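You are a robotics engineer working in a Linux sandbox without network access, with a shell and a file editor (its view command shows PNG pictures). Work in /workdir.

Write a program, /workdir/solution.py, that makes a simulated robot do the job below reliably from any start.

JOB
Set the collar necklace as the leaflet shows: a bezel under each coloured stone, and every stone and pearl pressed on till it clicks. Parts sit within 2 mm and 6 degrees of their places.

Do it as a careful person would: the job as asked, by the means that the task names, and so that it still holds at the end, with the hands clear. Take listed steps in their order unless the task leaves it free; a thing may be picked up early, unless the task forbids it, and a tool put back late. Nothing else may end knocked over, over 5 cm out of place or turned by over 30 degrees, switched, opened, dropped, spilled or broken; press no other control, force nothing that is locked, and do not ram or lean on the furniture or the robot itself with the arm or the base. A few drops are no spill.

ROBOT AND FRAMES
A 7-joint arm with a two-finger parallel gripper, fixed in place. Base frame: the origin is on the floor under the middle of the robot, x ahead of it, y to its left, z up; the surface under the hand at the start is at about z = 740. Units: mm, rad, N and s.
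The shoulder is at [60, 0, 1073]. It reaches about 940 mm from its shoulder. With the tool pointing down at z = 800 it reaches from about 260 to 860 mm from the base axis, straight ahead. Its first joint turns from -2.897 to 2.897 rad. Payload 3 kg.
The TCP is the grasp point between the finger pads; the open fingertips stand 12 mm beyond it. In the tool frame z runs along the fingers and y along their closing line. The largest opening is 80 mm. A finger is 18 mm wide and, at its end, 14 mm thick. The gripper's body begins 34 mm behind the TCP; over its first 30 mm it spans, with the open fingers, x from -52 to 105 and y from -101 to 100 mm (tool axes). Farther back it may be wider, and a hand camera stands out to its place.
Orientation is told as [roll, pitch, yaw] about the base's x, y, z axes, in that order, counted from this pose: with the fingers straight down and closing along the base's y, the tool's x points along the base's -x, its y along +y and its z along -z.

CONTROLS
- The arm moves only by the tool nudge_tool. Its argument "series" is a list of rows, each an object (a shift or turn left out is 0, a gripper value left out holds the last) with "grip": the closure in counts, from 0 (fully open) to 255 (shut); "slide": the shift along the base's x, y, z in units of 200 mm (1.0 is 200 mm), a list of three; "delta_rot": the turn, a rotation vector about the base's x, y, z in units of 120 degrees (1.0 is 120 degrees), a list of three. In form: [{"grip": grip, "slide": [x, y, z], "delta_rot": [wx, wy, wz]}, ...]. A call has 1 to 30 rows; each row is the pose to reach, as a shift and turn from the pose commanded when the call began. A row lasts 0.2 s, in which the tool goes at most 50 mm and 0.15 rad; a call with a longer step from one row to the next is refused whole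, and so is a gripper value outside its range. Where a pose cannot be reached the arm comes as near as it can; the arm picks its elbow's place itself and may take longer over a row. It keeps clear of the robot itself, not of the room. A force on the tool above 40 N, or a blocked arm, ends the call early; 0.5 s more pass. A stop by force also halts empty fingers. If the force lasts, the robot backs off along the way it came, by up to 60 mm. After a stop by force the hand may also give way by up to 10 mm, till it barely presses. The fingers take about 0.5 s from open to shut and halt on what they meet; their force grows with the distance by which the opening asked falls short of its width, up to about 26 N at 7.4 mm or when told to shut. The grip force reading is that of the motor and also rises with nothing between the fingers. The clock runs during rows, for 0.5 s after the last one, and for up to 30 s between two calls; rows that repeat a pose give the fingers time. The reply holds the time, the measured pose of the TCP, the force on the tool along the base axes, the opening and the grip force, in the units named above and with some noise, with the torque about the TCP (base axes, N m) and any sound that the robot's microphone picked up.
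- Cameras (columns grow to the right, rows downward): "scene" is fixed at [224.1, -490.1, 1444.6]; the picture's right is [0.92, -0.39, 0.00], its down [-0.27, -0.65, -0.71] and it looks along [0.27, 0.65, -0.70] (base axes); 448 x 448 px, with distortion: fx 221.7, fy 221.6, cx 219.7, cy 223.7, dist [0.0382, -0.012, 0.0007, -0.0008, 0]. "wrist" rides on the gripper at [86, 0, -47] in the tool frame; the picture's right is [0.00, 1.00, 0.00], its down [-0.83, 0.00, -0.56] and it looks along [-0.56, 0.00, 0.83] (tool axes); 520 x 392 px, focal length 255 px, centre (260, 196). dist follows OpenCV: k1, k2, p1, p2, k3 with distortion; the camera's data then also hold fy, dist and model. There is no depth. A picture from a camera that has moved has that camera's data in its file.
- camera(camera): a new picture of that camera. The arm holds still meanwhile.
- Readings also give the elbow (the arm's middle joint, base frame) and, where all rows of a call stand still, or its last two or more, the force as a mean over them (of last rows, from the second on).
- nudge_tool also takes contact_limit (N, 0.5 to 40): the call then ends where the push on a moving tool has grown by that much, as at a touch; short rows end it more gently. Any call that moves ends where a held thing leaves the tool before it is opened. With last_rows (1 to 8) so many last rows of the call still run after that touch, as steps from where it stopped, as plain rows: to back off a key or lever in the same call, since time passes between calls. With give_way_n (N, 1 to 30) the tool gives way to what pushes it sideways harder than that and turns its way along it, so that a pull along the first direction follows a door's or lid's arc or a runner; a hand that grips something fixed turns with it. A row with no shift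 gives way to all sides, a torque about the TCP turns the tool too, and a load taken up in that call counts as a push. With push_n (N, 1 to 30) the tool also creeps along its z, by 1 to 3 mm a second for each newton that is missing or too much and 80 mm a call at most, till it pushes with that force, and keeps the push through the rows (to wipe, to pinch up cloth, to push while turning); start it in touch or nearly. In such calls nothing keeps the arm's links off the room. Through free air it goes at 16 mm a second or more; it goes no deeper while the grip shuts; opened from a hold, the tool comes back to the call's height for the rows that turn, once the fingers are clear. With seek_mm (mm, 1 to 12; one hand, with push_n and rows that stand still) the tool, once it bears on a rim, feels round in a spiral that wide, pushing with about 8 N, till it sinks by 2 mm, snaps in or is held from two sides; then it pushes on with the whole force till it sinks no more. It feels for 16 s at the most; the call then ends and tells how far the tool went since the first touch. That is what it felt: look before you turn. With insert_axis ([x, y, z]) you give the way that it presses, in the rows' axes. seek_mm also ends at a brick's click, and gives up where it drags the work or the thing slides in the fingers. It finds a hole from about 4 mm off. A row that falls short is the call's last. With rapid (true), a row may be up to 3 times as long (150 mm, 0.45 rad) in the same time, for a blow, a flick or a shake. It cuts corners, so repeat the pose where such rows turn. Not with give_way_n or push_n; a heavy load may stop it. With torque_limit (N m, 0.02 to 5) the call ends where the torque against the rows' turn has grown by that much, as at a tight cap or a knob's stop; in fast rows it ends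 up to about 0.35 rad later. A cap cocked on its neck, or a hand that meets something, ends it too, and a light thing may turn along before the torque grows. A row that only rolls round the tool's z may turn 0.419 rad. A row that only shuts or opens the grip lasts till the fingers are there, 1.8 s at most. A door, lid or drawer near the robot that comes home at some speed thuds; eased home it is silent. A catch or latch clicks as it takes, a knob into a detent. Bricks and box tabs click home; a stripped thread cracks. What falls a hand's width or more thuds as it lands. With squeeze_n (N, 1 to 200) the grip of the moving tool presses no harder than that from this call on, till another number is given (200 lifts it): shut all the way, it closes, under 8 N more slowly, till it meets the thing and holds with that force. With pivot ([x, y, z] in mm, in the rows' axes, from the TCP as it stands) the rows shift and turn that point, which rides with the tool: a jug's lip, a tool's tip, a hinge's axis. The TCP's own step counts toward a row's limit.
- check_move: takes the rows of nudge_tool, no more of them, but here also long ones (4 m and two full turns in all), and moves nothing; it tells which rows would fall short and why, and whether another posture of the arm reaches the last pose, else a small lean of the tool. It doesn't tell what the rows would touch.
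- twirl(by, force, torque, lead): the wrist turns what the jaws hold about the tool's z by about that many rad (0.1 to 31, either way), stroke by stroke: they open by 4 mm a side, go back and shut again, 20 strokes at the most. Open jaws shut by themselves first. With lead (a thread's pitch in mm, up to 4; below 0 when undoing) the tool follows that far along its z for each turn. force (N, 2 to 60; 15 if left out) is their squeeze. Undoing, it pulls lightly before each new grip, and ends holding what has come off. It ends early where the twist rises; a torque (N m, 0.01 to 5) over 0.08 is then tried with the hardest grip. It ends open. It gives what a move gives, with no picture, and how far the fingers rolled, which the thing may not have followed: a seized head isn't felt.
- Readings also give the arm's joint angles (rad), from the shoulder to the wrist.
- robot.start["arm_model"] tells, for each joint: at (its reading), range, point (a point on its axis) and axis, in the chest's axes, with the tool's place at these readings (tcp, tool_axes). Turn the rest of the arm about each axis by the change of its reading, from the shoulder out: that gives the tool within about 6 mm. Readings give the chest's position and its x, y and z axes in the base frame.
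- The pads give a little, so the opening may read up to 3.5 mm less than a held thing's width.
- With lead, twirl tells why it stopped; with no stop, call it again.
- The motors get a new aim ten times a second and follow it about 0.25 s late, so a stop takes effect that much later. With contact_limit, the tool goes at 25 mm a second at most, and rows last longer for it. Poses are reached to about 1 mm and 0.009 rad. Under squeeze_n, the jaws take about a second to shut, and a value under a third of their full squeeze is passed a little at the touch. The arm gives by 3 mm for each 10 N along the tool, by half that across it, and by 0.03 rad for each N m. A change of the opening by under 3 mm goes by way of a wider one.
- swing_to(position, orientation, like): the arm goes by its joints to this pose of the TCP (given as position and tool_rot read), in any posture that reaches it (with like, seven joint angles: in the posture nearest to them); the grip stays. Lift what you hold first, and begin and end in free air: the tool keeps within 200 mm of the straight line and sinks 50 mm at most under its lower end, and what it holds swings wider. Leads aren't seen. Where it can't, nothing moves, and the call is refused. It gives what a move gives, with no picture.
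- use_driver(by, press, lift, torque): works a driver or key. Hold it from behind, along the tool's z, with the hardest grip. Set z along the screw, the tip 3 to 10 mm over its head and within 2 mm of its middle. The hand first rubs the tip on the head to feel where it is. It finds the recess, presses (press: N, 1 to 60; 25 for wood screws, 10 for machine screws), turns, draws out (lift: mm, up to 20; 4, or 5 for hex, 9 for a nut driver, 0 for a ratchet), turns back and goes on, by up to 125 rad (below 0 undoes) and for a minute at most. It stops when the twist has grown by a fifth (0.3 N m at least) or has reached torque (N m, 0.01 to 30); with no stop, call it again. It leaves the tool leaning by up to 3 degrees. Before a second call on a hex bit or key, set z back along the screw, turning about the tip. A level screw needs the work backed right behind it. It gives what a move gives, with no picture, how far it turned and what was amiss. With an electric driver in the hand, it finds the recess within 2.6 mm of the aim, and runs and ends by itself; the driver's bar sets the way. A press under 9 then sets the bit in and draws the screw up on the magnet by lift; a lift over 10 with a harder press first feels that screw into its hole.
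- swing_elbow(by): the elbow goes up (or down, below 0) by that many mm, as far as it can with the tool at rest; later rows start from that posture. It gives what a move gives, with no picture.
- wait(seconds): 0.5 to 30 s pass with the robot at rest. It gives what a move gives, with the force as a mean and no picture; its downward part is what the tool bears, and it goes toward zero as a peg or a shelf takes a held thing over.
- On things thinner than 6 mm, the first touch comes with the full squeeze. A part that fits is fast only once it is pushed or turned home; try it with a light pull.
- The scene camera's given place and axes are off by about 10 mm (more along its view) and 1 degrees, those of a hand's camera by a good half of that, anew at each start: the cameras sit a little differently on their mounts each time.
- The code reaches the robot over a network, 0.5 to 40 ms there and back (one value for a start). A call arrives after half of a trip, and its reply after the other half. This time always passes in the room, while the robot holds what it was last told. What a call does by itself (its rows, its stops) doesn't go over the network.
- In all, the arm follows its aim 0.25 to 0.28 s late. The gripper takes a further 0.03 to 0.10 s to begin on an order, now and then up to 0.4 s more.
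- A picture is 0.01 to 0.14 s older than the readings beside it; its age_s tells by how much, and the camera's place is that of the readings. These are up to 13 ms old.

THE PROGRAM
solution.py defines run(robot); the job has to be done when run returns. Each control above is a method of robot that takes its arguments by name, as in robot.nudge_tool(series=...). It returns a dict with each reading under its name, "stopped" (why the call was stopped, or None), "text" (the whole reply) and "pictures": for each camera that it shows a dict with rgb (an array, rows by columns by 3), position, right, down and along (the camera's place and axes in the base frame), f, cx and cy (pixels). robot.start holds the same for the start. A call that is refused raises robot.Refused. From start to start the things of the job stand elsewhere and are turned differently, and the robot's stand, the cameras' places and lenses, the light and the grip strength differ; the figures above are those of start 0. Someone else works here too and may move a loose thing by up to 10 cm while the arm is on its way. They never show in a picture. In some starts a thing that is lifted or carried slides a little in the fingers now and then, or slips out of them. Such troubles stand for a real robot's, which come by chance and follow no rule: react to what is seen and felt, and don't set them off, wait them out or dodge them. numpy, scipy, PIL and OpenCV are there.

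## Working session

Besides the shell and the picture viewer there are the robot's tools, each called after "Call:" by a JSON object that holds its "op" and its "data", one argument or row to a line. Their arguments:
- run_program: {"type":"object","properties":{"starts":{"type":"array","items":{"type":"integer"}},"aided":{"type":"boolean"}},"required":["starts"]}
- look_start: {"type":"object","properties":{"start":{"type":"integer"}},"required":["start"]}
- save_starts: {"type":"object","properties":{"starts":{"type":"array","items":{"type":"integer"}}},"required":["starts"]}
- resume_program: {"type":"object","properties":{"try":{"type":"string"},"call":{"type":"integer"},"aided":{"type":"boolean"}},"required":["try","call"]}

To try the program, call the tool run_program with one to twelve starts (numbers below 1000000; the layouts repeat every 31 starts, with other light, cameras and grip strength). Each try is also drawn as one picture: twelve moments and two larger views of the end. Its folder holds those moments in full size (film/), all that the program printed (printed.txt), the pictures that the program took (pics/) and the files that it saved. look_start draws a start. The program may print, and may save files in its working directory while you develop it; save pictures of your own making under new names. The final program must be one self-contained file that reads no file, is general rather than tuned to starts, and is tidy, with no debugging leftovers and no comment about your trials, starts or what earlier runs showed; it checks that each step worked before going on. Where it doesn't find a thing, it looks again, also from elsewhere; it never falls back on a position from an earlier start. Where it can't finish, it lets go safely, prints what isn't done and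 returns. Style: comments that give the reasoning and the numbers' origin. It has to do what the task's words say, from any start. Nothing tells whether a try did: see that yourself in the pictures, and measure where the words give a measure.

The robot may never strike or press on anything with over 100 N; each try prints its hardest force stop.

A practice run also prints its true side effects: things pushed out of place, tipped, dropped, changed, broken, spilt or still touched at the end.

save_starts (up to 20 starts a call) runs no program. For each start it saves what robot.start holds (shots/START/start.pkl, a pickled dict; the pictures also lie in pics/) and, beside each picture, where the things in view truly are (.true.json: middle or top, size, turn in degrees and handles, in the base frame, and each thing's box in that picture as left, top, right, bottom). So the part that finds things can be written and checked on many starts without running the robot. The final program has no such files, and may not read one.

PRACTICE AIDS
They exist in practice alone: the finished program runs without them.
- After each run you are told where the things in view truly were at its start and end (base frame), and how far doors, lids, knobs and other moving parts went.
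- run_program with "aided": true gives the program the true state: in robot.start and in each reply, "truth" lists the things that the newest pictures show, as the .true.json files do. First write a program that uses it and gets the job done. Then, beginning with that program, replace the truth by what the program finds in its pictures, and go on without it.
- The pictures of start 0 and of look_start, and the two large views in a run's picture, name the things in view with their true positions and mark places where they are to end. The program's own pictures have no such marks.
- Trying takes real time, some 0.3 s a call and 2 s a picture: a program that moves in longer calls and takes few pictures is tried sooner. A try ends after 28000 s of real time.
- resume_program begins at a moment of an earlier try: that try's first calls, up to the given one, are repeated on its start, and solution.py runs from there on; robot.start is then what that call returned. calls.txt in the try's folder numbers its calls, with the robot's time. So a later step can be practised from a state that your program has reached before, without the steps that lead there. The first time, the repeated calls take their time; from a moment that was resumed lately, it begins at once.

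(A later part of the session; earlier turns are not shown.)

Call:
{"op": "run_program", "data": {
  "starts": [32,62,63,64,65,66,68,71,72,73,75,77],
  "aided": true
}}

```text
start 32: the program ran to its end; ended at 715 s after 435 calls; force stops 0; side effects: none; picture: runs/018_start32/film.png
truly, at the start (base frame, mm): bezel middle [512.0, -321.0, 744.0], turned 23.0 degrees; bezel middle [604.0, -61.0, 749.0], turned 79.0 degrees; bezel middle [383.0, 398.0, 747.0], turned 133.0 degrees; large bezel middle [603.0, -322.0, 744.0], turned 88.0 degrees; bezel middle [365.0, -178.0, 744.0], turned 38.0 degrees; bezel middle [572.0, 291.0, 750.0], turned 9.0 degrees; bezel middle [641.0, -240.0, 744.0], turned 96.0 degrees; snap stone middle [652.0, 388.0, 749.0], turned -172.0 degrees; snap stone middle [605.0, 558.0, 749.0], turned 100.0 degrees; snap stone middle [593.0, 391.0, 755.0], turned -73.0 degrees; large snap stone middle [368.0, -252.0, 749.0], turned 58.0 degrees; snap stone middle [480.0, -187.0, 755.0], turned -175.0 degrees; snap stone middle [657.0, 534.0, 749.0], turned -96.0 degrees; snap stone middle [539.0, -185.0, 755.0], turned -70.0 degrees; snap pearl middle [553.0, -67.0, 753.0], turned -108.0 degrees; snap pearl middle [383.0, 329.0, 747.0], turned -46.0 degrees
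truly, at the end (base frame, mm): bezel middle [436.0, 154.0, 770.0], turned -5.0 degrees; bezel middle [458.0, 190.0, 770.0], turned 58.0 degrees; bezel middle [493.0, 13.0, 770.0], turned 85.0 degrees; large bezel middle [429.0, 113.0, 770.0], turned -179.0 degrees; bezel middle [436.0, 73.0, 770.0], turned 110.0 degrees; bezel middle [459.0, 38.0, 770.0], turned 8.0 degrees; bezel middle [492.0, 216.0, 770.0], turned 126.0 degrees; snap stone middle [492.0, 13.0, 778.0], turned 158.0 degrees; snap stone middle [459.0, 38.0, 778.0], turned 100.0 degrees; snap stone middle [435.0, 155.0, 778.0], turned -32.0 degrees; large snap stone middle [428.0, 114.0, 779.0], turned 59.0 degrees; snap stone middle [436.0, 73.0, 778.0], turned 143.0 degrees; snap stone middle [457.0, 190.0, 778.0], turned -96.0 degrees; snap stone middle [491.0, 215.0, 778.0], turned -71.0 degrees; snap pearl middle [492.0, 179.0, 776.0], turned -158.0 degrees; snap pearl middle [464.0, 91.0, 776.0], turned -45.0 degrees
18 of 18 parts are set.
wall 1639 sim 715.4

start 62: the program ran to its end; ended at 573 s after 400 calls; force stops 0; side effects: none; picture: runs/018_start62/film.png
truly, at the start (base frame, mm): bezel middle [637.0, 100.0, 744.0], turned 79.0 degrees; bezel middle [571.0, 175.0, 750.0], turned 33.0 degrees; bezel middle [176.0, 783.0, 744.0], turned 81.0 degrees; large bezel middle [474.0, 173.0, 750.0], turned 26.0 degrees; bezel middle [642.0, 290.0, 748.0], turned 47.0 degrees; bezel middle [127.0, 471.0, 744.0], turned 114.0 degrees; bezel middle [543.0, 113.0, 750.0], turned 51.0 degrees; snap stone middle [179.0, 500.0, 755.0], turned -109.0 degrees; snap stone middle [6.0, 662.0, 749.0], turned -98.0 degrees; snap stone middle [302.0, 619.0, 755.0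], turned -64.0 degrees; large snap stone middle [385.0, 177.0, 749.0], turned 15.0 degrees; snap stone middle [690.0, 142.0, 749.0], turned 110.0 degrees; snap stone middle [107.0, 753.0, 749.0], turned -36.0 degrees; snap stone middle [330.0, 256.0, 749.0], turned -107.0 degrees; snap pearl middle [487.0, 279.0, 748.0], turned -26.0 degrees; snap pearl middle [186.0, 545.0, 753.0], turned 121.0 degrees
truly, at the end (base frame, mm): bezel middle [363.0, 324.0, 770.0], turned 69.0 degrees; bezel middle [296.0, 422.0, 770.0], turned 33.0 degrees; bezel middle [301.0, 465.0, 770.0], turned 151.0 degrees; large bezel middle [328.0, 347.0, 770.0], turned -4.0 degrees; bezel middle [305.0, 382.0, 770.0], turned -34.0 degrees; bezel middle [404.0, 315.0, 770.0], turned 115.0 degrees; bezel middle [446.0, 322.0, 770.0], turned 9.0 degrees; snap stone middle [445.0, 322.0, 778.0], turned -110.0 degrees; snap stone middle [404.0, 315.0, 778.0], turned -108.0 degrees; snap stone middle [363.0, 324.0, 778.0], turned -92.0 degrees; large snap stone middle [328.0, 348.0, 779.0], turned 14.0 degrees; snap stone middle [305.0, 382.0, 778.0], turned 150.0 degrees; snap stone middle [295.0, 422.0, 778.0], turned -36.0 degrees; snap stone middle [301.0, 464.0, 778.0], turned -107.0 degrees; snap pearl middle [328.0, 439.0, 776.0], turned -79.0 degrees; snap pearl middle [420.0, 348.0, 776.0], turned 161.0 degrees
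silver bezel for stud 0: it is no longer there
18 of 18 parts are set.
wall 1151 sim 573.3

start 63: the program ran to its end; ended at 628 s after 405 calls; force stops 0; side effects: none; picture: runs/018_start63/film.png
truly, at the start (base frame, mm): bezel middle [512.0, -321.0, 744.0], turned 23.0 degrees; bezel middle [604.0, -61.0, 749.0], turned 79.0 degrees; bezel middle [383.0, 398.0, 747.0], turned 133.0 degrees; large bezel middle [603.0, -322.0, 744.0], turned 88.0 degrees; bezel middle [365.0, -178.0, 744.0], turned 38.0 degrees; bezel middle [572.0, 291.0, 750.0], turned 9.0 degrees; bezel middle [641.0, -240.0, 744.0], turned 96.0 degrees; snap stone middle [652.0, 388.0, 749.0], turned -172.0 degrees; snap stone middle [605.0, 558.0, 749.0], turned 100.0 degrees; snap stone middle [593.0, 391.0, 755.0], turned -73.0 degrees; large snap stone middle [368.0, -252.0, 749.0], turned 58.0 degrees; snap stone middle [480.0, -187.0, 755.0], turned -175.0 degrees; snap stone middle [657.0, 534.0, 749.0], turned -96.0 degrees; snap stone middle [539.0, -185.0, 755.0], turned -70.0 degrees; snap pearl middle [553.0, -67.0, 753.0], turned -108.0 degrees; collar necklace middle [503.0, 115.0, 769.0], turned -90.0 degrees
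truly, at the end (base frame, mm): bezel middle [436.0, 154.0, 770.0], turned -6.0 degrees; bezel middle [458.0, 190.0, 770.0], turned 107.0 degrees; bezel middle [492.0, 13.0, 770.0], turned 86.0 degrees; large bezel middle [429.0, 113.0, 770.0], turned 68.0 degrees; bezel middle [436.0, 73.0, 770.0], turned 118.0 degrees; bezel middle [459.0, 37.0, 770.0], turned 13.0 degrees; bezel middle [491.0, 215.0, 770.0], turned 135.0 degrees; snap stone middle [493.0, 13.0, 778.0], turned -173.0 degrees; snap stone middle [459.0, 37.0, 778.0], turned 101.0 degrees; snap stone middle [435.0, 155.0, 778.0], turned -32.0 degrees; large snap stone middle [428.0, 114.0, 779.0], turned 59.0 degrees; snap stone middle [436.0, 73.0, 778.0], turned 144.0 degrees; snap stone middle [457.0, 190.0, 778.0], turned -95.0 degrees; snap stone middle [491.0, 215.0, 778.0], turned -71.0 degrees; snap pearl middle [464.0, 90.0, 776.0], turned -108.0 degrees; snap pearl middle [493.0, 50.0, 776.0], turned 5.0 degrees
18 of 18 parts are set.
wall 1475 sim 627.9

start 64: the program ran to its end; ended at 641 s after 428 calls; force stops 0; side effects: none; picture: runs/018_start64/film.png
truly, at the start (base frame, mm): bezel middle [436.0, 229.0, 744.0], turned -134.0 degrees; bezel middle [496.0, 153.0, 744.0], turned 48.0 degrees; bezel middle [277.0, 800.0, 744.0], turned 60.0 degrees; large bezel middle [586.0, 155.0, 750.0], turned -23.0 degrees; bezel middle [604.0, 85.0, 747.0], turned 22.0 degrees; bezel middle [145.0, 523.0, 744.0], turned 19.0 degrees; bezel middle [843.0, 244.0, 744.0], turned -23.0 degrees; snap stone middle [221.0, 630.0, 755.0], turned -79.0 degrees; snap stone middle [337.0, 585.0, 752.0], turned 95.0 degrees; snap stone middle [317.0, 758.0, 749.0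], turned -108.0 degrees; large snap stone middle [795.0, 131.0, 749.0], turned 159.0 degrees; snap stone middle [684.0, 173.0, 755.0], turned 25.0 degrees; snap stone middle [261.0, 697.0, 755.0], turned -176.0 degrees; snap stone middle [634.0, 422.0, 749.0], turned -21.0 degrees; snap pearl middle [635.0, 259.0, 753.0], turned -55.0 degrees; snap pearl middle [46.0, 669.0, 747.0], turned -46.0 degrees
truly, at the end (base frame, mm): bezel middle [480.0, 358.0, 770.0], turned 176.0 degrees; bezel middle [331.0, 458.0, 770.0], turned 46.0 degrees; bezel middle [340.0, 418.0, 770.0], turned -22.0 degrees; large bezel middle [364.0, 384.0, 770.0], turned -114.0 degrees; bezel middle [399.0, 360.0, 770.0], turned 62.0 degrees; bezel middle [439.0, 351.0, 770.0], turned 19.0 degrees; bezel middle [337.0, 500.0, 770.0], turned 28.0 degrees; snap stone middle [480.0, 357.0, 778.0], turned -79.0 degrees; snap stone middle [439.0, 351.0, 778.0], turned 88.0 degrees; snap stone middle [398.0, 360.0, 778.0], turned -147.0 degrees; large snap stone middle [364.0, 383.0, 779.0], turned 156.0 degrees; snap stone middle [340.0, 418.0, 778.0], turned 65.0 degrees; snap stone middle [330.0, 458.0, 778.0], turned -124.0 degrees; snap stone middle [336.0, 500.0, 778.0], turned -24.0 degrees; snap pearl middle [405.0, 392.0, 776.0], turned -57.0 degrees; snap pearl middle [372.0, 425.0, 776.0], turned -150.0 degrees
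18 of 18 parts are set.
wall 1380 sim 641.4

start 65: the program ran to its end; ended at 628 s after 431 calls; force stops 0; side effects: none; picture: runs/018_start65/film.png
truly, at the start (base frame, mm): bezel middle [579.0, -302.0, 744.0], turned 75.0 degrees; bezel middle [722.0, -184.0, 750.0], turned -102.0 degrees; bezel middle [619.0, 348.0, 750.0], turned -145.0 degrees; large bezel middle [595.0, -368.0, 744.0], turned -79.0 degrees; bezel middle [757.0, -127.0, 750.0], turned -154.0 degrees; bezel middle [685.0, 457.0, 747.0], turned 88.0 degrees; bezel middle [806.0, -236.0, 749.0], turned -136.0 degrees; snap stone middle [674.0, 364.0, 755.0], turned -160.0 degrees; snap stone middle [593.0, 227.0, 751.0], turned 0.0 degrees; snap stone middle [863.0, 292.0, 749.0], turned 126.0 degrees; large snap stone middle [550.0, -203.0, 749.0], turned 142.0 degrees; snap stone middle [681.0, -111.0, 755.0], turned 61.0 degrees; snap stone middle [712.0, 344.0, 755.0], turned -113.0 degrees; snap stone middle [635.0, -307.0, 755.0], turned 134.0 degrees; snap pearl middle [831.0, -330.0, 747.0], turned -156.0 degrees; snap pearl middle [785.0, 374.0, 753.0], turned 64.0 degrees
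truly, at the end (base frame, mm): bezel middle [636.0, 105.0, 770.0], turned -5.0 degrees; bezel middle [659.0, -12.0, 770.0], turned -173.0 degrees; bezel middle [693.0, -37.0, 770.0], turned 166.0 degrees; large bezel middle [628.0, 64.0, 770.0], turned -39.0 degrees; bezel middle [637.0, 23.0, 770.0], turned -74.0 degrees; bezel middle [658.0, 141.0, 770.0], turned 88.0 degrees; bezel middle [691.0, 165.0, 770.0], turned -87.0 degrees; snap stone middle [692.0, -37.0, 778.0], turned -159.0 degrees; snap stone middle [657.0, 141.0, 778.0], turned 1.0 degrees; snap stone middle [636.0, 23.0, 778.0], turned 66.0 degrees; large snap stone middle [628.0, 64.0, 779.0], turned 143.0 degrees; snap stone middle [635.0, 105.0, 778.0], turned 102.0 degrees; snap stone middle [659.0, -12.0, 778.0], turned -121.0 degrees; snap stone middle [691.0, 166.0, 778.0], turned 135.0 degrees; snap pearl middle [692.0, 129.0, 776.0], turned 143.0 degrees; snap pearl middle [663.0, 88.0, 776.0], turned 66.0 degrees
truly, parts that move: white carton back bottom flap turns from 90 (shut) to 0 (open) degrees: 0 at the start, 0 to 0 on the way, 0 at the end; white carton front bottom flap turns from 90 (shut) to 0 (open) degrees: 0 at the start, 0 to 0 on the way, 0 at the end; white carton left bottom flap turns from 90 (shut) to 0 (open) degrees: 0 at the start, 0 to 0 on the way, 0 at the end
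18 of 18 parts are set.
wall 1194 sim 628.3

start 66: the program ran to its end; ended at 553 s after 372 calls; force stops 0; side effects: none; picture: runs/018_start66/film.png
truly, at the start (base frame, mm): bezel middle [631.0, -298.0, 744.0], turned 106.0 degrees; bezel middle [650.0, -56.0, 749.0], turned -85.0 degrees; bezel middle [714.0, 397.0, 744.0], turned 151.0 degrees; large bezel middle [450.0, -319.0, 744.0], turned 105.0 degrees; bezel middle [682.0, -244.0, 744.0], turned 22.0 degrees; bezel middle [601.0, 485.0, 750.0], turned 11.0 degrees; bezel middle [487.0, -87.0, 750.0], turned -15.0 degrees; snap stone middle [438.0, 298.0, 752.0], turned -40.0 degrees; snap stone middle [456.0, 556.0, 749.0], turned 143.0 degrees; snap stone middle [719.0, 464.0, 749.0], turned 131.0 degrees; large snap stone middle [694.0, -101.0, 749.0], turned 3.0 degrees; snap stone middle [558.0, -312.0, 749.0], turned -120.0 degrees; snap stone middle [497.0, 321.0, 755.0], turned -101.0 degrees; snap stone middle [699.0, -312.0, 749.0], turned -10.0 degrees; snap pearl middle [434.0, 519.0, 747.0], turned 168.0 degrees; snap pearl middle [694.0, 521.0, 747.0], turned 91.0 degrees
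truly, at the end (base frame, mm): bezel middle [542.0, 215.0, 770.0], turned -143.0 degrees; bezel middle [508.0, 191.0, 770.0], turned -87.0 degrees; bezel middle [486.0, 156.0, 770.0], turned 82.0 degrees; large bezel middle [479.0, 114.0, 770.0], turned 96.0 degrees; bezel middle [486.0, 73.0, 770.0], turned 105.0 degrees; bezel middle [509.0, 37.0, 770.0], turned -6.0 degrees; bezel middle [542.0, 13.0, 770.0], turned -65.0 degrees; snap stone middle [542.0, 13.0, 778.0], turned -39.0 degrees; snap stone middle [507.0, 191.0, 778.0], turned 153.0 degrees; snap stone middle [486.0, 73.0, 778.0], turned 121.0 degrees; large snap stone middle [478.0, 114.0, 779.0], turned 3.0 degrees; snap stone middle [485.0, 155.0, 778.0], turned -79.0 degrees; snap stone middle [508.0, 38.0, 778.0], turned -111.0 degrees; snap stone middle [541.0, 216.0, 778.0], turned -8.0 degrees; snap pearl middle [514.0, 91.0, 776.0], turned 114.0 degrees; snap pearl middle [513.0, 138.0, 776.0], turned 167.0 degrees
18 of 18 parts are set.
wall 1087 sim 553.0

start 68: the program ran to its end; ended at 610 s after 411 calls; force stops 0; side effects: none; picture: runs/018_start68/film.png
truly, at the start (base frame, mm): bezel middle [405.0, 319.0, 748.0], turned 168.0 degrees; bezel middle [471.0, 215.0, 744.0], turned 113.0 degrees; bezel middle [92.0, 829.0, 744.0], turned 124.0 degrees; large bezel middle [600.0, 357.0, 750.0], turned 151.0 degrees; bezel middle [557.0, 293.0, 750.0], turned 31.0 degrees; bezel middle [129.0, 661.0, 750.0], turned -166.0 degrees; bezel middle [497.0, 363.0, 750.0], turned 108.0 degrees; snap stone middle [294.0, 787.0, 749.0], turned -155.0 degrees; snap stone middle [157.0, 776.0, 755.0], turned -83.0 degrees; snap stone middle [267.0, 678.0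, 755.0], turned 116.0 degrees; large snap stone middle [630.0, 249.0, 753.0], turned -21.0 degrees; snap stone middle [552.0, 453.0, 755.0], turned 169.0 degrees; snap stone middle [220.0, 847.0, 749.0], turned 52.0 degrees; snap stone middle [523.0, 326.0, 755.0], turned 106.0 degrees; snap pearl middle [534.0, 181.0, 747.0], turned -50.0 degrees; snap pearl middle [6.0, 698.0, 753.0], turned -28.0 degrees
truly, at the end (base frame, mm): bezel middle [269.0, 489.0, 770.0], turned 81.0 degrees; bezel middle [260.0, 529.0, 770.0], turned 115.0 degrees; bezel middle [266.0, 570.0, 770.0], turned 175.0 degrees; large bezel middle [294.0, 454.0, 770.0], turned 152.0 degrees; bezel middle [328.0, 431.0, 770.0], turned 141.0 degrees; bezel middle [368.0, 422.0, 770.0], turned -159.0 degrees; bezel middle [410.0, 428.0, 770.0], turned 99.0 degrees; snap stone middle [410.0, 428.0, 778.0], turned -154.0 degrees; snap stone middle [368.0, 422.0, 778.0], turned -83.0 degrees; snap stone middle [328.0, 430.0, 778.0], turned 87.0 degrees; large snap stone middle [293.0, 454.0, 779.0], turned -13.0 degrees; snap stone middle [269.0, 488.0, 778.0], turned -150.0 degrees; snap stone middle [260.0, 529.0, 778.0], turned 61.0 degrees; snap stone middle [266.0, 570.0, 778.0], turned 109.0 degrees; snap pearl middle [301.0, 495.0, 776.0], turned -14.0 degrees; snap pearl middle [292.0, 545.0, 776.0], turned -78.0 degrees
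gold bezel for stud 1: it is no longer there
18 of 18 parts are set.
wall 1188 sim 609.6

start 71: the program ran to its end; ended at 653 s after 422 calls; force stops 0; side effects: none; picture: runs/018_start71/film.png
truly, at the start (base frame, mm): bezel middle [695.0, 203.0, 750.0], turned 54.0 degrees; bezel middle [508.0, 262.0, 750.0], turned -111.0 degrees; large bezel middle [713.0, 278.0, 744.0], turned -28.0 degrees; bezel middle [546.0, 221.0, 750.0], turned -55.0 degrees; bezel middle [786.0, 236.0, 744.0], turned 171.0 degrees; large snap stone middle [589.0, 76.0, 755.0], turned -60.0 degrees; snap stone middle [569.0, 286.0, 755.0], turned 34.0 degrees; snap stone middle [608.0, 329.0, 752.0], turned -130.0 degrees; snap pearl middle [484.0, 149.0, 753.0], turned -35.0 degrees; bead board middle [573.0, 205.0, 743.0], turned -45.0 degrees; collar necklace middle [381.0, 401.0, 769.0], turned -45.0 degrees; setting block middle [382.0, 403.0, 756.0], turned -45.0 degrees; leaflet middle [635.0, 563.0, 873.0], turned -44.0 degrees
truly, at the end (base frame, mm): bezel middle [301.0, 464.0, 770.0], turned 103.0 degrees; bezel middle [404.0, 316.0, 770.0], turned 160.0 degrees; bezel middle [446.0, 323.0, 770.0], turned 172.0 degrees; large bezel middle [329.0, 347.0, 770.0], turned -27.0 degrees; bezel middle [363.0, 324.0, 770.0], turned -134.0 degrees; bezel middle [295.0, 423.0, 770.0], turned -96.0 degrees; bezel middle [305.0, 383.0, 770.0], turned 90.0 degrees; snap stone middle [301.0, 464.0, 778.0], turned -54.0 degrees; snap stone middle [295.0, 423.0, 778.0], turned 139.0 degrees; snap stone middle [363.0, 324.0, 778.0], turned -68.0 degrees; large snap stone middle [328.0, 348.0, 779.0], turned -60.0 degrees; snap stone middle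 [304.0, 382.0, 778.0], turned 45.0 degrees; snap stone middle [404.0, 315.0, 778.0], turned -25.0 degrees; snap stone middle [445.0, 322.0, 778.0], turned -131.0 degrees; snap pearl middle [370.0, 357.0, 776.0], turned -35.0 degrees; snap pearl middle [328.0, 439.0, 776.0], turned 70.0 degrees
truly, parts that move: white carton back bottom flap turns from 90 (shut) to 0 (open) degrees: 0 at the start, 0 to 0 on the way, 0 at the end; white carton front bottom flap turns from 90 (shut) to 0 (open) degrees: 0 at the start, 0 to 0 on the way, 0 at the end
18 of 18 parts are set.
wall 1563 sim 653.3

start 72: the program ran to its end; ended at 529 s after 368 calls; force stops 1, the hardest at 40 N; side effects: none; picture: runs/018_start72/film.png
truly, at the start (base frame, mm): bezel middle [610.0, 142.0, 750.0], turned -61.0 degrees; bezel middle [454.0, 195.0, 750.0], turned -147.0 degrees; bezel middle [252.0, 637.0, 750.0], turned 72.0 degrees; large bezel middle [673.0, 73.0, 744.0], turned 79.0 degrees; bezel middle [546.0, 47.0, 744.0], turned -173.0 degrees; bezel middle [106.0, 488.0, 744.0], turned -161.0 degrees; bezel middle [521.0, 218.0, 750.0], turned -145.0 degrees; snap stone middle [176.0, 439.0, 751.0], turned 101.0 degrees; snap stone middle [207.0, 371.0, 749.0], turned -50.0 degrees; snap stone middle [78.0, 705.0, 749.0], turned 27.0 degrees; large snap stone middle [377.0, 209.0, 749.0], turned 117.0 degrees; snap stone middle [620.0, 218.0, 755.0], turned 66.0 degrees; snap stone middle [251.0, 766.0, 749.0], turned -53.0 degrees; snap stone middle [571.0, 170.0, 755.0], turned -121.0 degrees; snap pearl middle [744.0, 264.0, 747.0], turned -110.0 degrees; snap pearl middle [279.0, 520.0, 747.0], turned 50.0 degrees
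truly, at the end (base frame, mm): bezel middle [304.0, 383.0, 770.0], turned -110.0 degrees; bezel middle [404.0, 316.0, 770.0], turned -147.0 degrees; bezel middle [445.0, 322.0, 770.0], turned 24.0 degrees; large bezel middle [328.0, 348.0, 770.0], turned 79.0 degrees; bezel middle [302.0, 464.0, 770.0], turned -122.0 degrees; bezel middle [295.0, 423.0, 770.0], turned -161.0 degrees; bezel middle [363.0, 325.0, 770.0], turned -64.0 degrees; snap stone middle [445.0, 322.0, 778.0], turned 98.0 degrees; snap stone middle [404.0, 315.0, 778.0], turned -61.0 degrees; snap stone middle [304.0, 382.0, 778.0], turned 79.0 degrees; large snap stone middle [328.0, 348.0, 779.0], turned 117.0 degrees; snap stone middle [363.0, 324.0, 778.0], turned 28.0 degrees; snap stone middle [295.0, 423.0, 778.0], turned -14.0 degrees; snap stone middle [301.0, 464.0, 778.0], turned -121.0 degrees; snap pearl middle [370.0, 357.0, 776.0], turned -108.0 degrees; snap pearl middle [328.0, 439.0, 776.0], turned 28.0 degrees
18 of 18 parts are set.
wall 1062 sim 529.2

start 73: the program ran to its end; ended at 728 s after 461 calls; force stops 0; side effects: none; picture: runs/018_start73/film.png
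truly, at the start (base frame, mm): bezel middle [693.0, -7.0, 744.0], turned -67.0 degrees; bezel middle [619.0, -75.0, 750.0], turned -85.0 degrees; bezel middle [476.0, 469.0, 750.0], turned -5.0 degrees; large bezel middle [445.0, -11.0, 749.0], turned -129.0 degrees; bezel middle [606.0, -202.0, 750.0], turned -95.0 degrees; bezel middle [541.0, 496.0, 750.0], turned 71.0 degrees; bezel middle [724.0, -267.0, 744.0], turned -126.0 degrees; snap stone middle [594.0, 543.0, 755.0], turned -41.0 degrees; snap stone middle [431.0, 489.0, 749.0], turned 157.0 degrees; large snap stone middle [676.0, -184.0, 749.0], turned 128.0 degrees; snap stone middle [544.0, -259.0, 749.0], turned -24.0 degrees; snap stone middle [511.0, 592.0, 749.0], turned -2.0 degrees; snap stone middle [400.0, -83.0, 749.0], turned -128.0 degrees; snap pearl middle [544.0, -51.0, 753.0], turned -82.0 degrees; bead board middle [550.0, -110.0, 743.0], turned -90.0 degrees; collar necklace middle [553.0, 165.0, 769.0], turned -90.0 degrees
truly, at the end (base frame, mm): bezel middle [541.0, 265.0, 770.0], turned -25.0 degrees; bezel middle [508.0, 240.0, 770.0], turned -84.0 degrees; bezel middle [543.0, 63.0, 770.0], turned -15.0 degrees; large bezel middle [478.0, 163.0, 770.0], turned -150.0 degrees; bezel middle [486.0, 205.0, 770.0], turned -174.0 degrees; bezel middle [509.0, 87.0, 770.0], turned 72.0 degrees; bezel middle [486.0, 122.0, 770.0], turned -47.0 degrees; snap stone middle [541.0, 265.0, 778.0], turned -40.0 degrees; snap stone middle [509.0, 87.0, 778.0], turned 146.0 degrees; snap stone middle [486.0, 123.0, 778.0], turned -51.0 degrees; large snap stone middle [478.0, 164.0, 779.0], turned 128.0 degrees; snap stone middle [485.0, 205.0, 778.0], turned 16.0 degrees; snap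 stone middle [507.0, 240.0, 778.0], turned 11.0 degrees; snap stone middle [543.0, 63.0, 778.0], turned -128.0 degrees; snap pearl middle [514.0, 141.0, 776.0], turned -80.0 degrees; snap pearl middle [542.0, 229.0, 776.0], turned 0.0 degrees
18 of 18 parts are set.
wall 1733 sim 727.5

start 75: the program ran to its end; ended at 501 s after 348 calls; force stops 0; side effects: none; picture: runs/018_start75/film.png
truly, at the start (base frame, mm): bezel middle [460.0, -82.0, 750.0], turned 135.0 degrees; bezel middle [692.0, -194.0, 744.0], turned -162.0 degrees; bezel middle [712.0, 394.0, 744.0], turned -173.0 degrees; large bezel middle [578.0, -216.0, 750.0], turned -76.0 degrees; bezel middle [413.0, -273.0, 744.0], turned 55.0 degrees; bezel middle [581.0, 287.0, 750.0], turned -13.0 degrees; bezel middle [629.0, -187.0, 750.0], turned -132.0 degrees; snap stone middle [616.0, 492.0, 755.0], turned 114.0 degrees; snap stone middle [695.0, 481.0, 749.0], turned 168.0 degrees; snap stone middle [535.0, 548.0, 749.0], turned 122.0 degrees; large snap stone middle [691.0, -132.0, 749.0], turned 112.0 degrees; snap stone middle [714.0, -258.0, 749.0], turned -159.0 degrees; snap stone middle [624.0, 381.0, 755.0], turned -17.0 degrees; snap stone middle [529.0, -229.0, 755.0], turned 81.0 degrees; snap pearl middle [684.0, -77.0, 747.0], turned 95.0 degrees; snap pearl middle [622.0, 536.0, 747.0], turned 119.0 degrees
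truly, at the end (base frame, mm): bezel middle [543.0, 14.0, 770.0], turned 87.0 degrees; bezel middle [508.0, 191.0, 770.0], turned -162.0 degrees; bezel middle [542.0, 216.0, 770.0], turned -142.0 degrees; large bezel middle [479.0, 114.0, 770.0], turned -97.0 degrees; bezel middle [485.0, 155.0, 770.0], turned -25.0 degrees; bezel middle [509.0, 38.0, 770.0], turned -13.0 degrees; bezel middle [486.0, 73.0, 770.0], turned -52.0 degrees; snap stone middle [542.0, 13.0, 778.0], turned 113.0 degrees; snap stone middle [508.0, 190.0, 778.0], turned -168.0 degrees; snap stone middle [486.0, 73.0, 778.0], turned 82.0 degrees; large snap stone middle [478.0, 114.0, 779.0], turned 111.0 degrees; snap stone middle [485.0, 155.0, 778.0], turned -142.0 degrees; snap stone middle [508.0, 38.0, 778.0], turned -26.0 degrees; snap stone middle [541.0, 215.0, 778.0], turned 80.0 degrees; snap pearl middle [514.0, 91.0, 776.0], turned 95.0 degrees; snap pearl middle [542.0, 179.0, 776.0], turned 70.0 degrees
18 of 18 parts are set.
wall 1020 sim 500.9

start 77: the program ran to its end; ended at 954 s after 592 calls; force stops 0; side effects: none; picture: runs/018_start77/film.png
truly, at the start (base frame, mm): bezel middle [817.0, 346.0, 744.0], turned 73.0 degrees; bezel middle [691.0, 420.0, 744.0], turned -135.0 degrees; bezel middle [104.0, 626.0, 744.0], turned 62.0 degrees; large bezel middle [725.0, 347.0, 749.0], turned 57.0 degrees; bezel middle [757.0, 159.0, 744.0], turned 8.0 degrees; bezel middle [76.0, 692.0, 744.0], turned 48.0 degrees; bezel middle [618.0, 403.0, 748.0], turned -87.0 degrees; snap stone middle [266.0, 519.0, 752.0], turned -17.0 degrees; snap stone middle [278.0, 764.0, 755.0], turned 35.0 degrees; snap stone middle [337.0, 653.0, 755.0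], turned 83.0 degrees; large snap stone middle [704.0, 223.0, 755.0], turned -78.0 degrees; snap stone middle [688.0, 308.0, 755.0], turned 71.0 degrees; snap stone middle [347.0, 780.0, 749.0], turned 65.0 degrees; snap stone middle [485.0, 233.0, 749.0], turned 168.0 degrees; snap pearl middle [525.0, 325.0, 747.0], turned 58.0 degrees; snap pearl middle [404.0, 648.0, 747.0], turned -131.0 degrees
truly, at the end (base frame, mm): bezel middle [434.0, 396.0, 770.0], turned 154.0 degrees; bezel middle [475.0, 387.0, 770.0], turned -135.0 degrees; bezel middle [516.0, 392.0, 770.0], turned 12.0 degrees; large bezel middle [399.0, 418.0, 770.0], turned 10.0 degrees; bezel middle [376.0, 453.0, 770.0], turned -72.0 degrees; bezel middle [366.0, 493.0, 770.0], turned 48.0 degrees; bezel middle [371.0, 535.0, 770.0], turned -33.0 degrees; snap stone middle [372.0, 535.0, 778.0], turned -21.0 degrees; snap stone middle [366.0, 493.0, 778.0], turned 45.0 degrees; snap stone middle [434.0, 395.0, 778.0], turned 54.0 degrees; large snap stone middle [399.0, 418.0, 779.0], turned -78.0 degrees; snap stone middle [375.0, 453.0, 778.0], turned 111.0 degrees; snap stone middle [474.0, 386.0, 778.0], turned 56.0 degrees; snap stone middle [516.0, 393.0, 778.0], turned 168.0 degrees; snap pearl middle [398.0, 510.0, 776.0], turned -32.0 degrees; snap pearl middle [441.0, 427.0, 776.0], turned -92.0 degrees
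pearl for stud 10: none was found
18 of 18 parts are set.
wall 2066 sim 953.6
```

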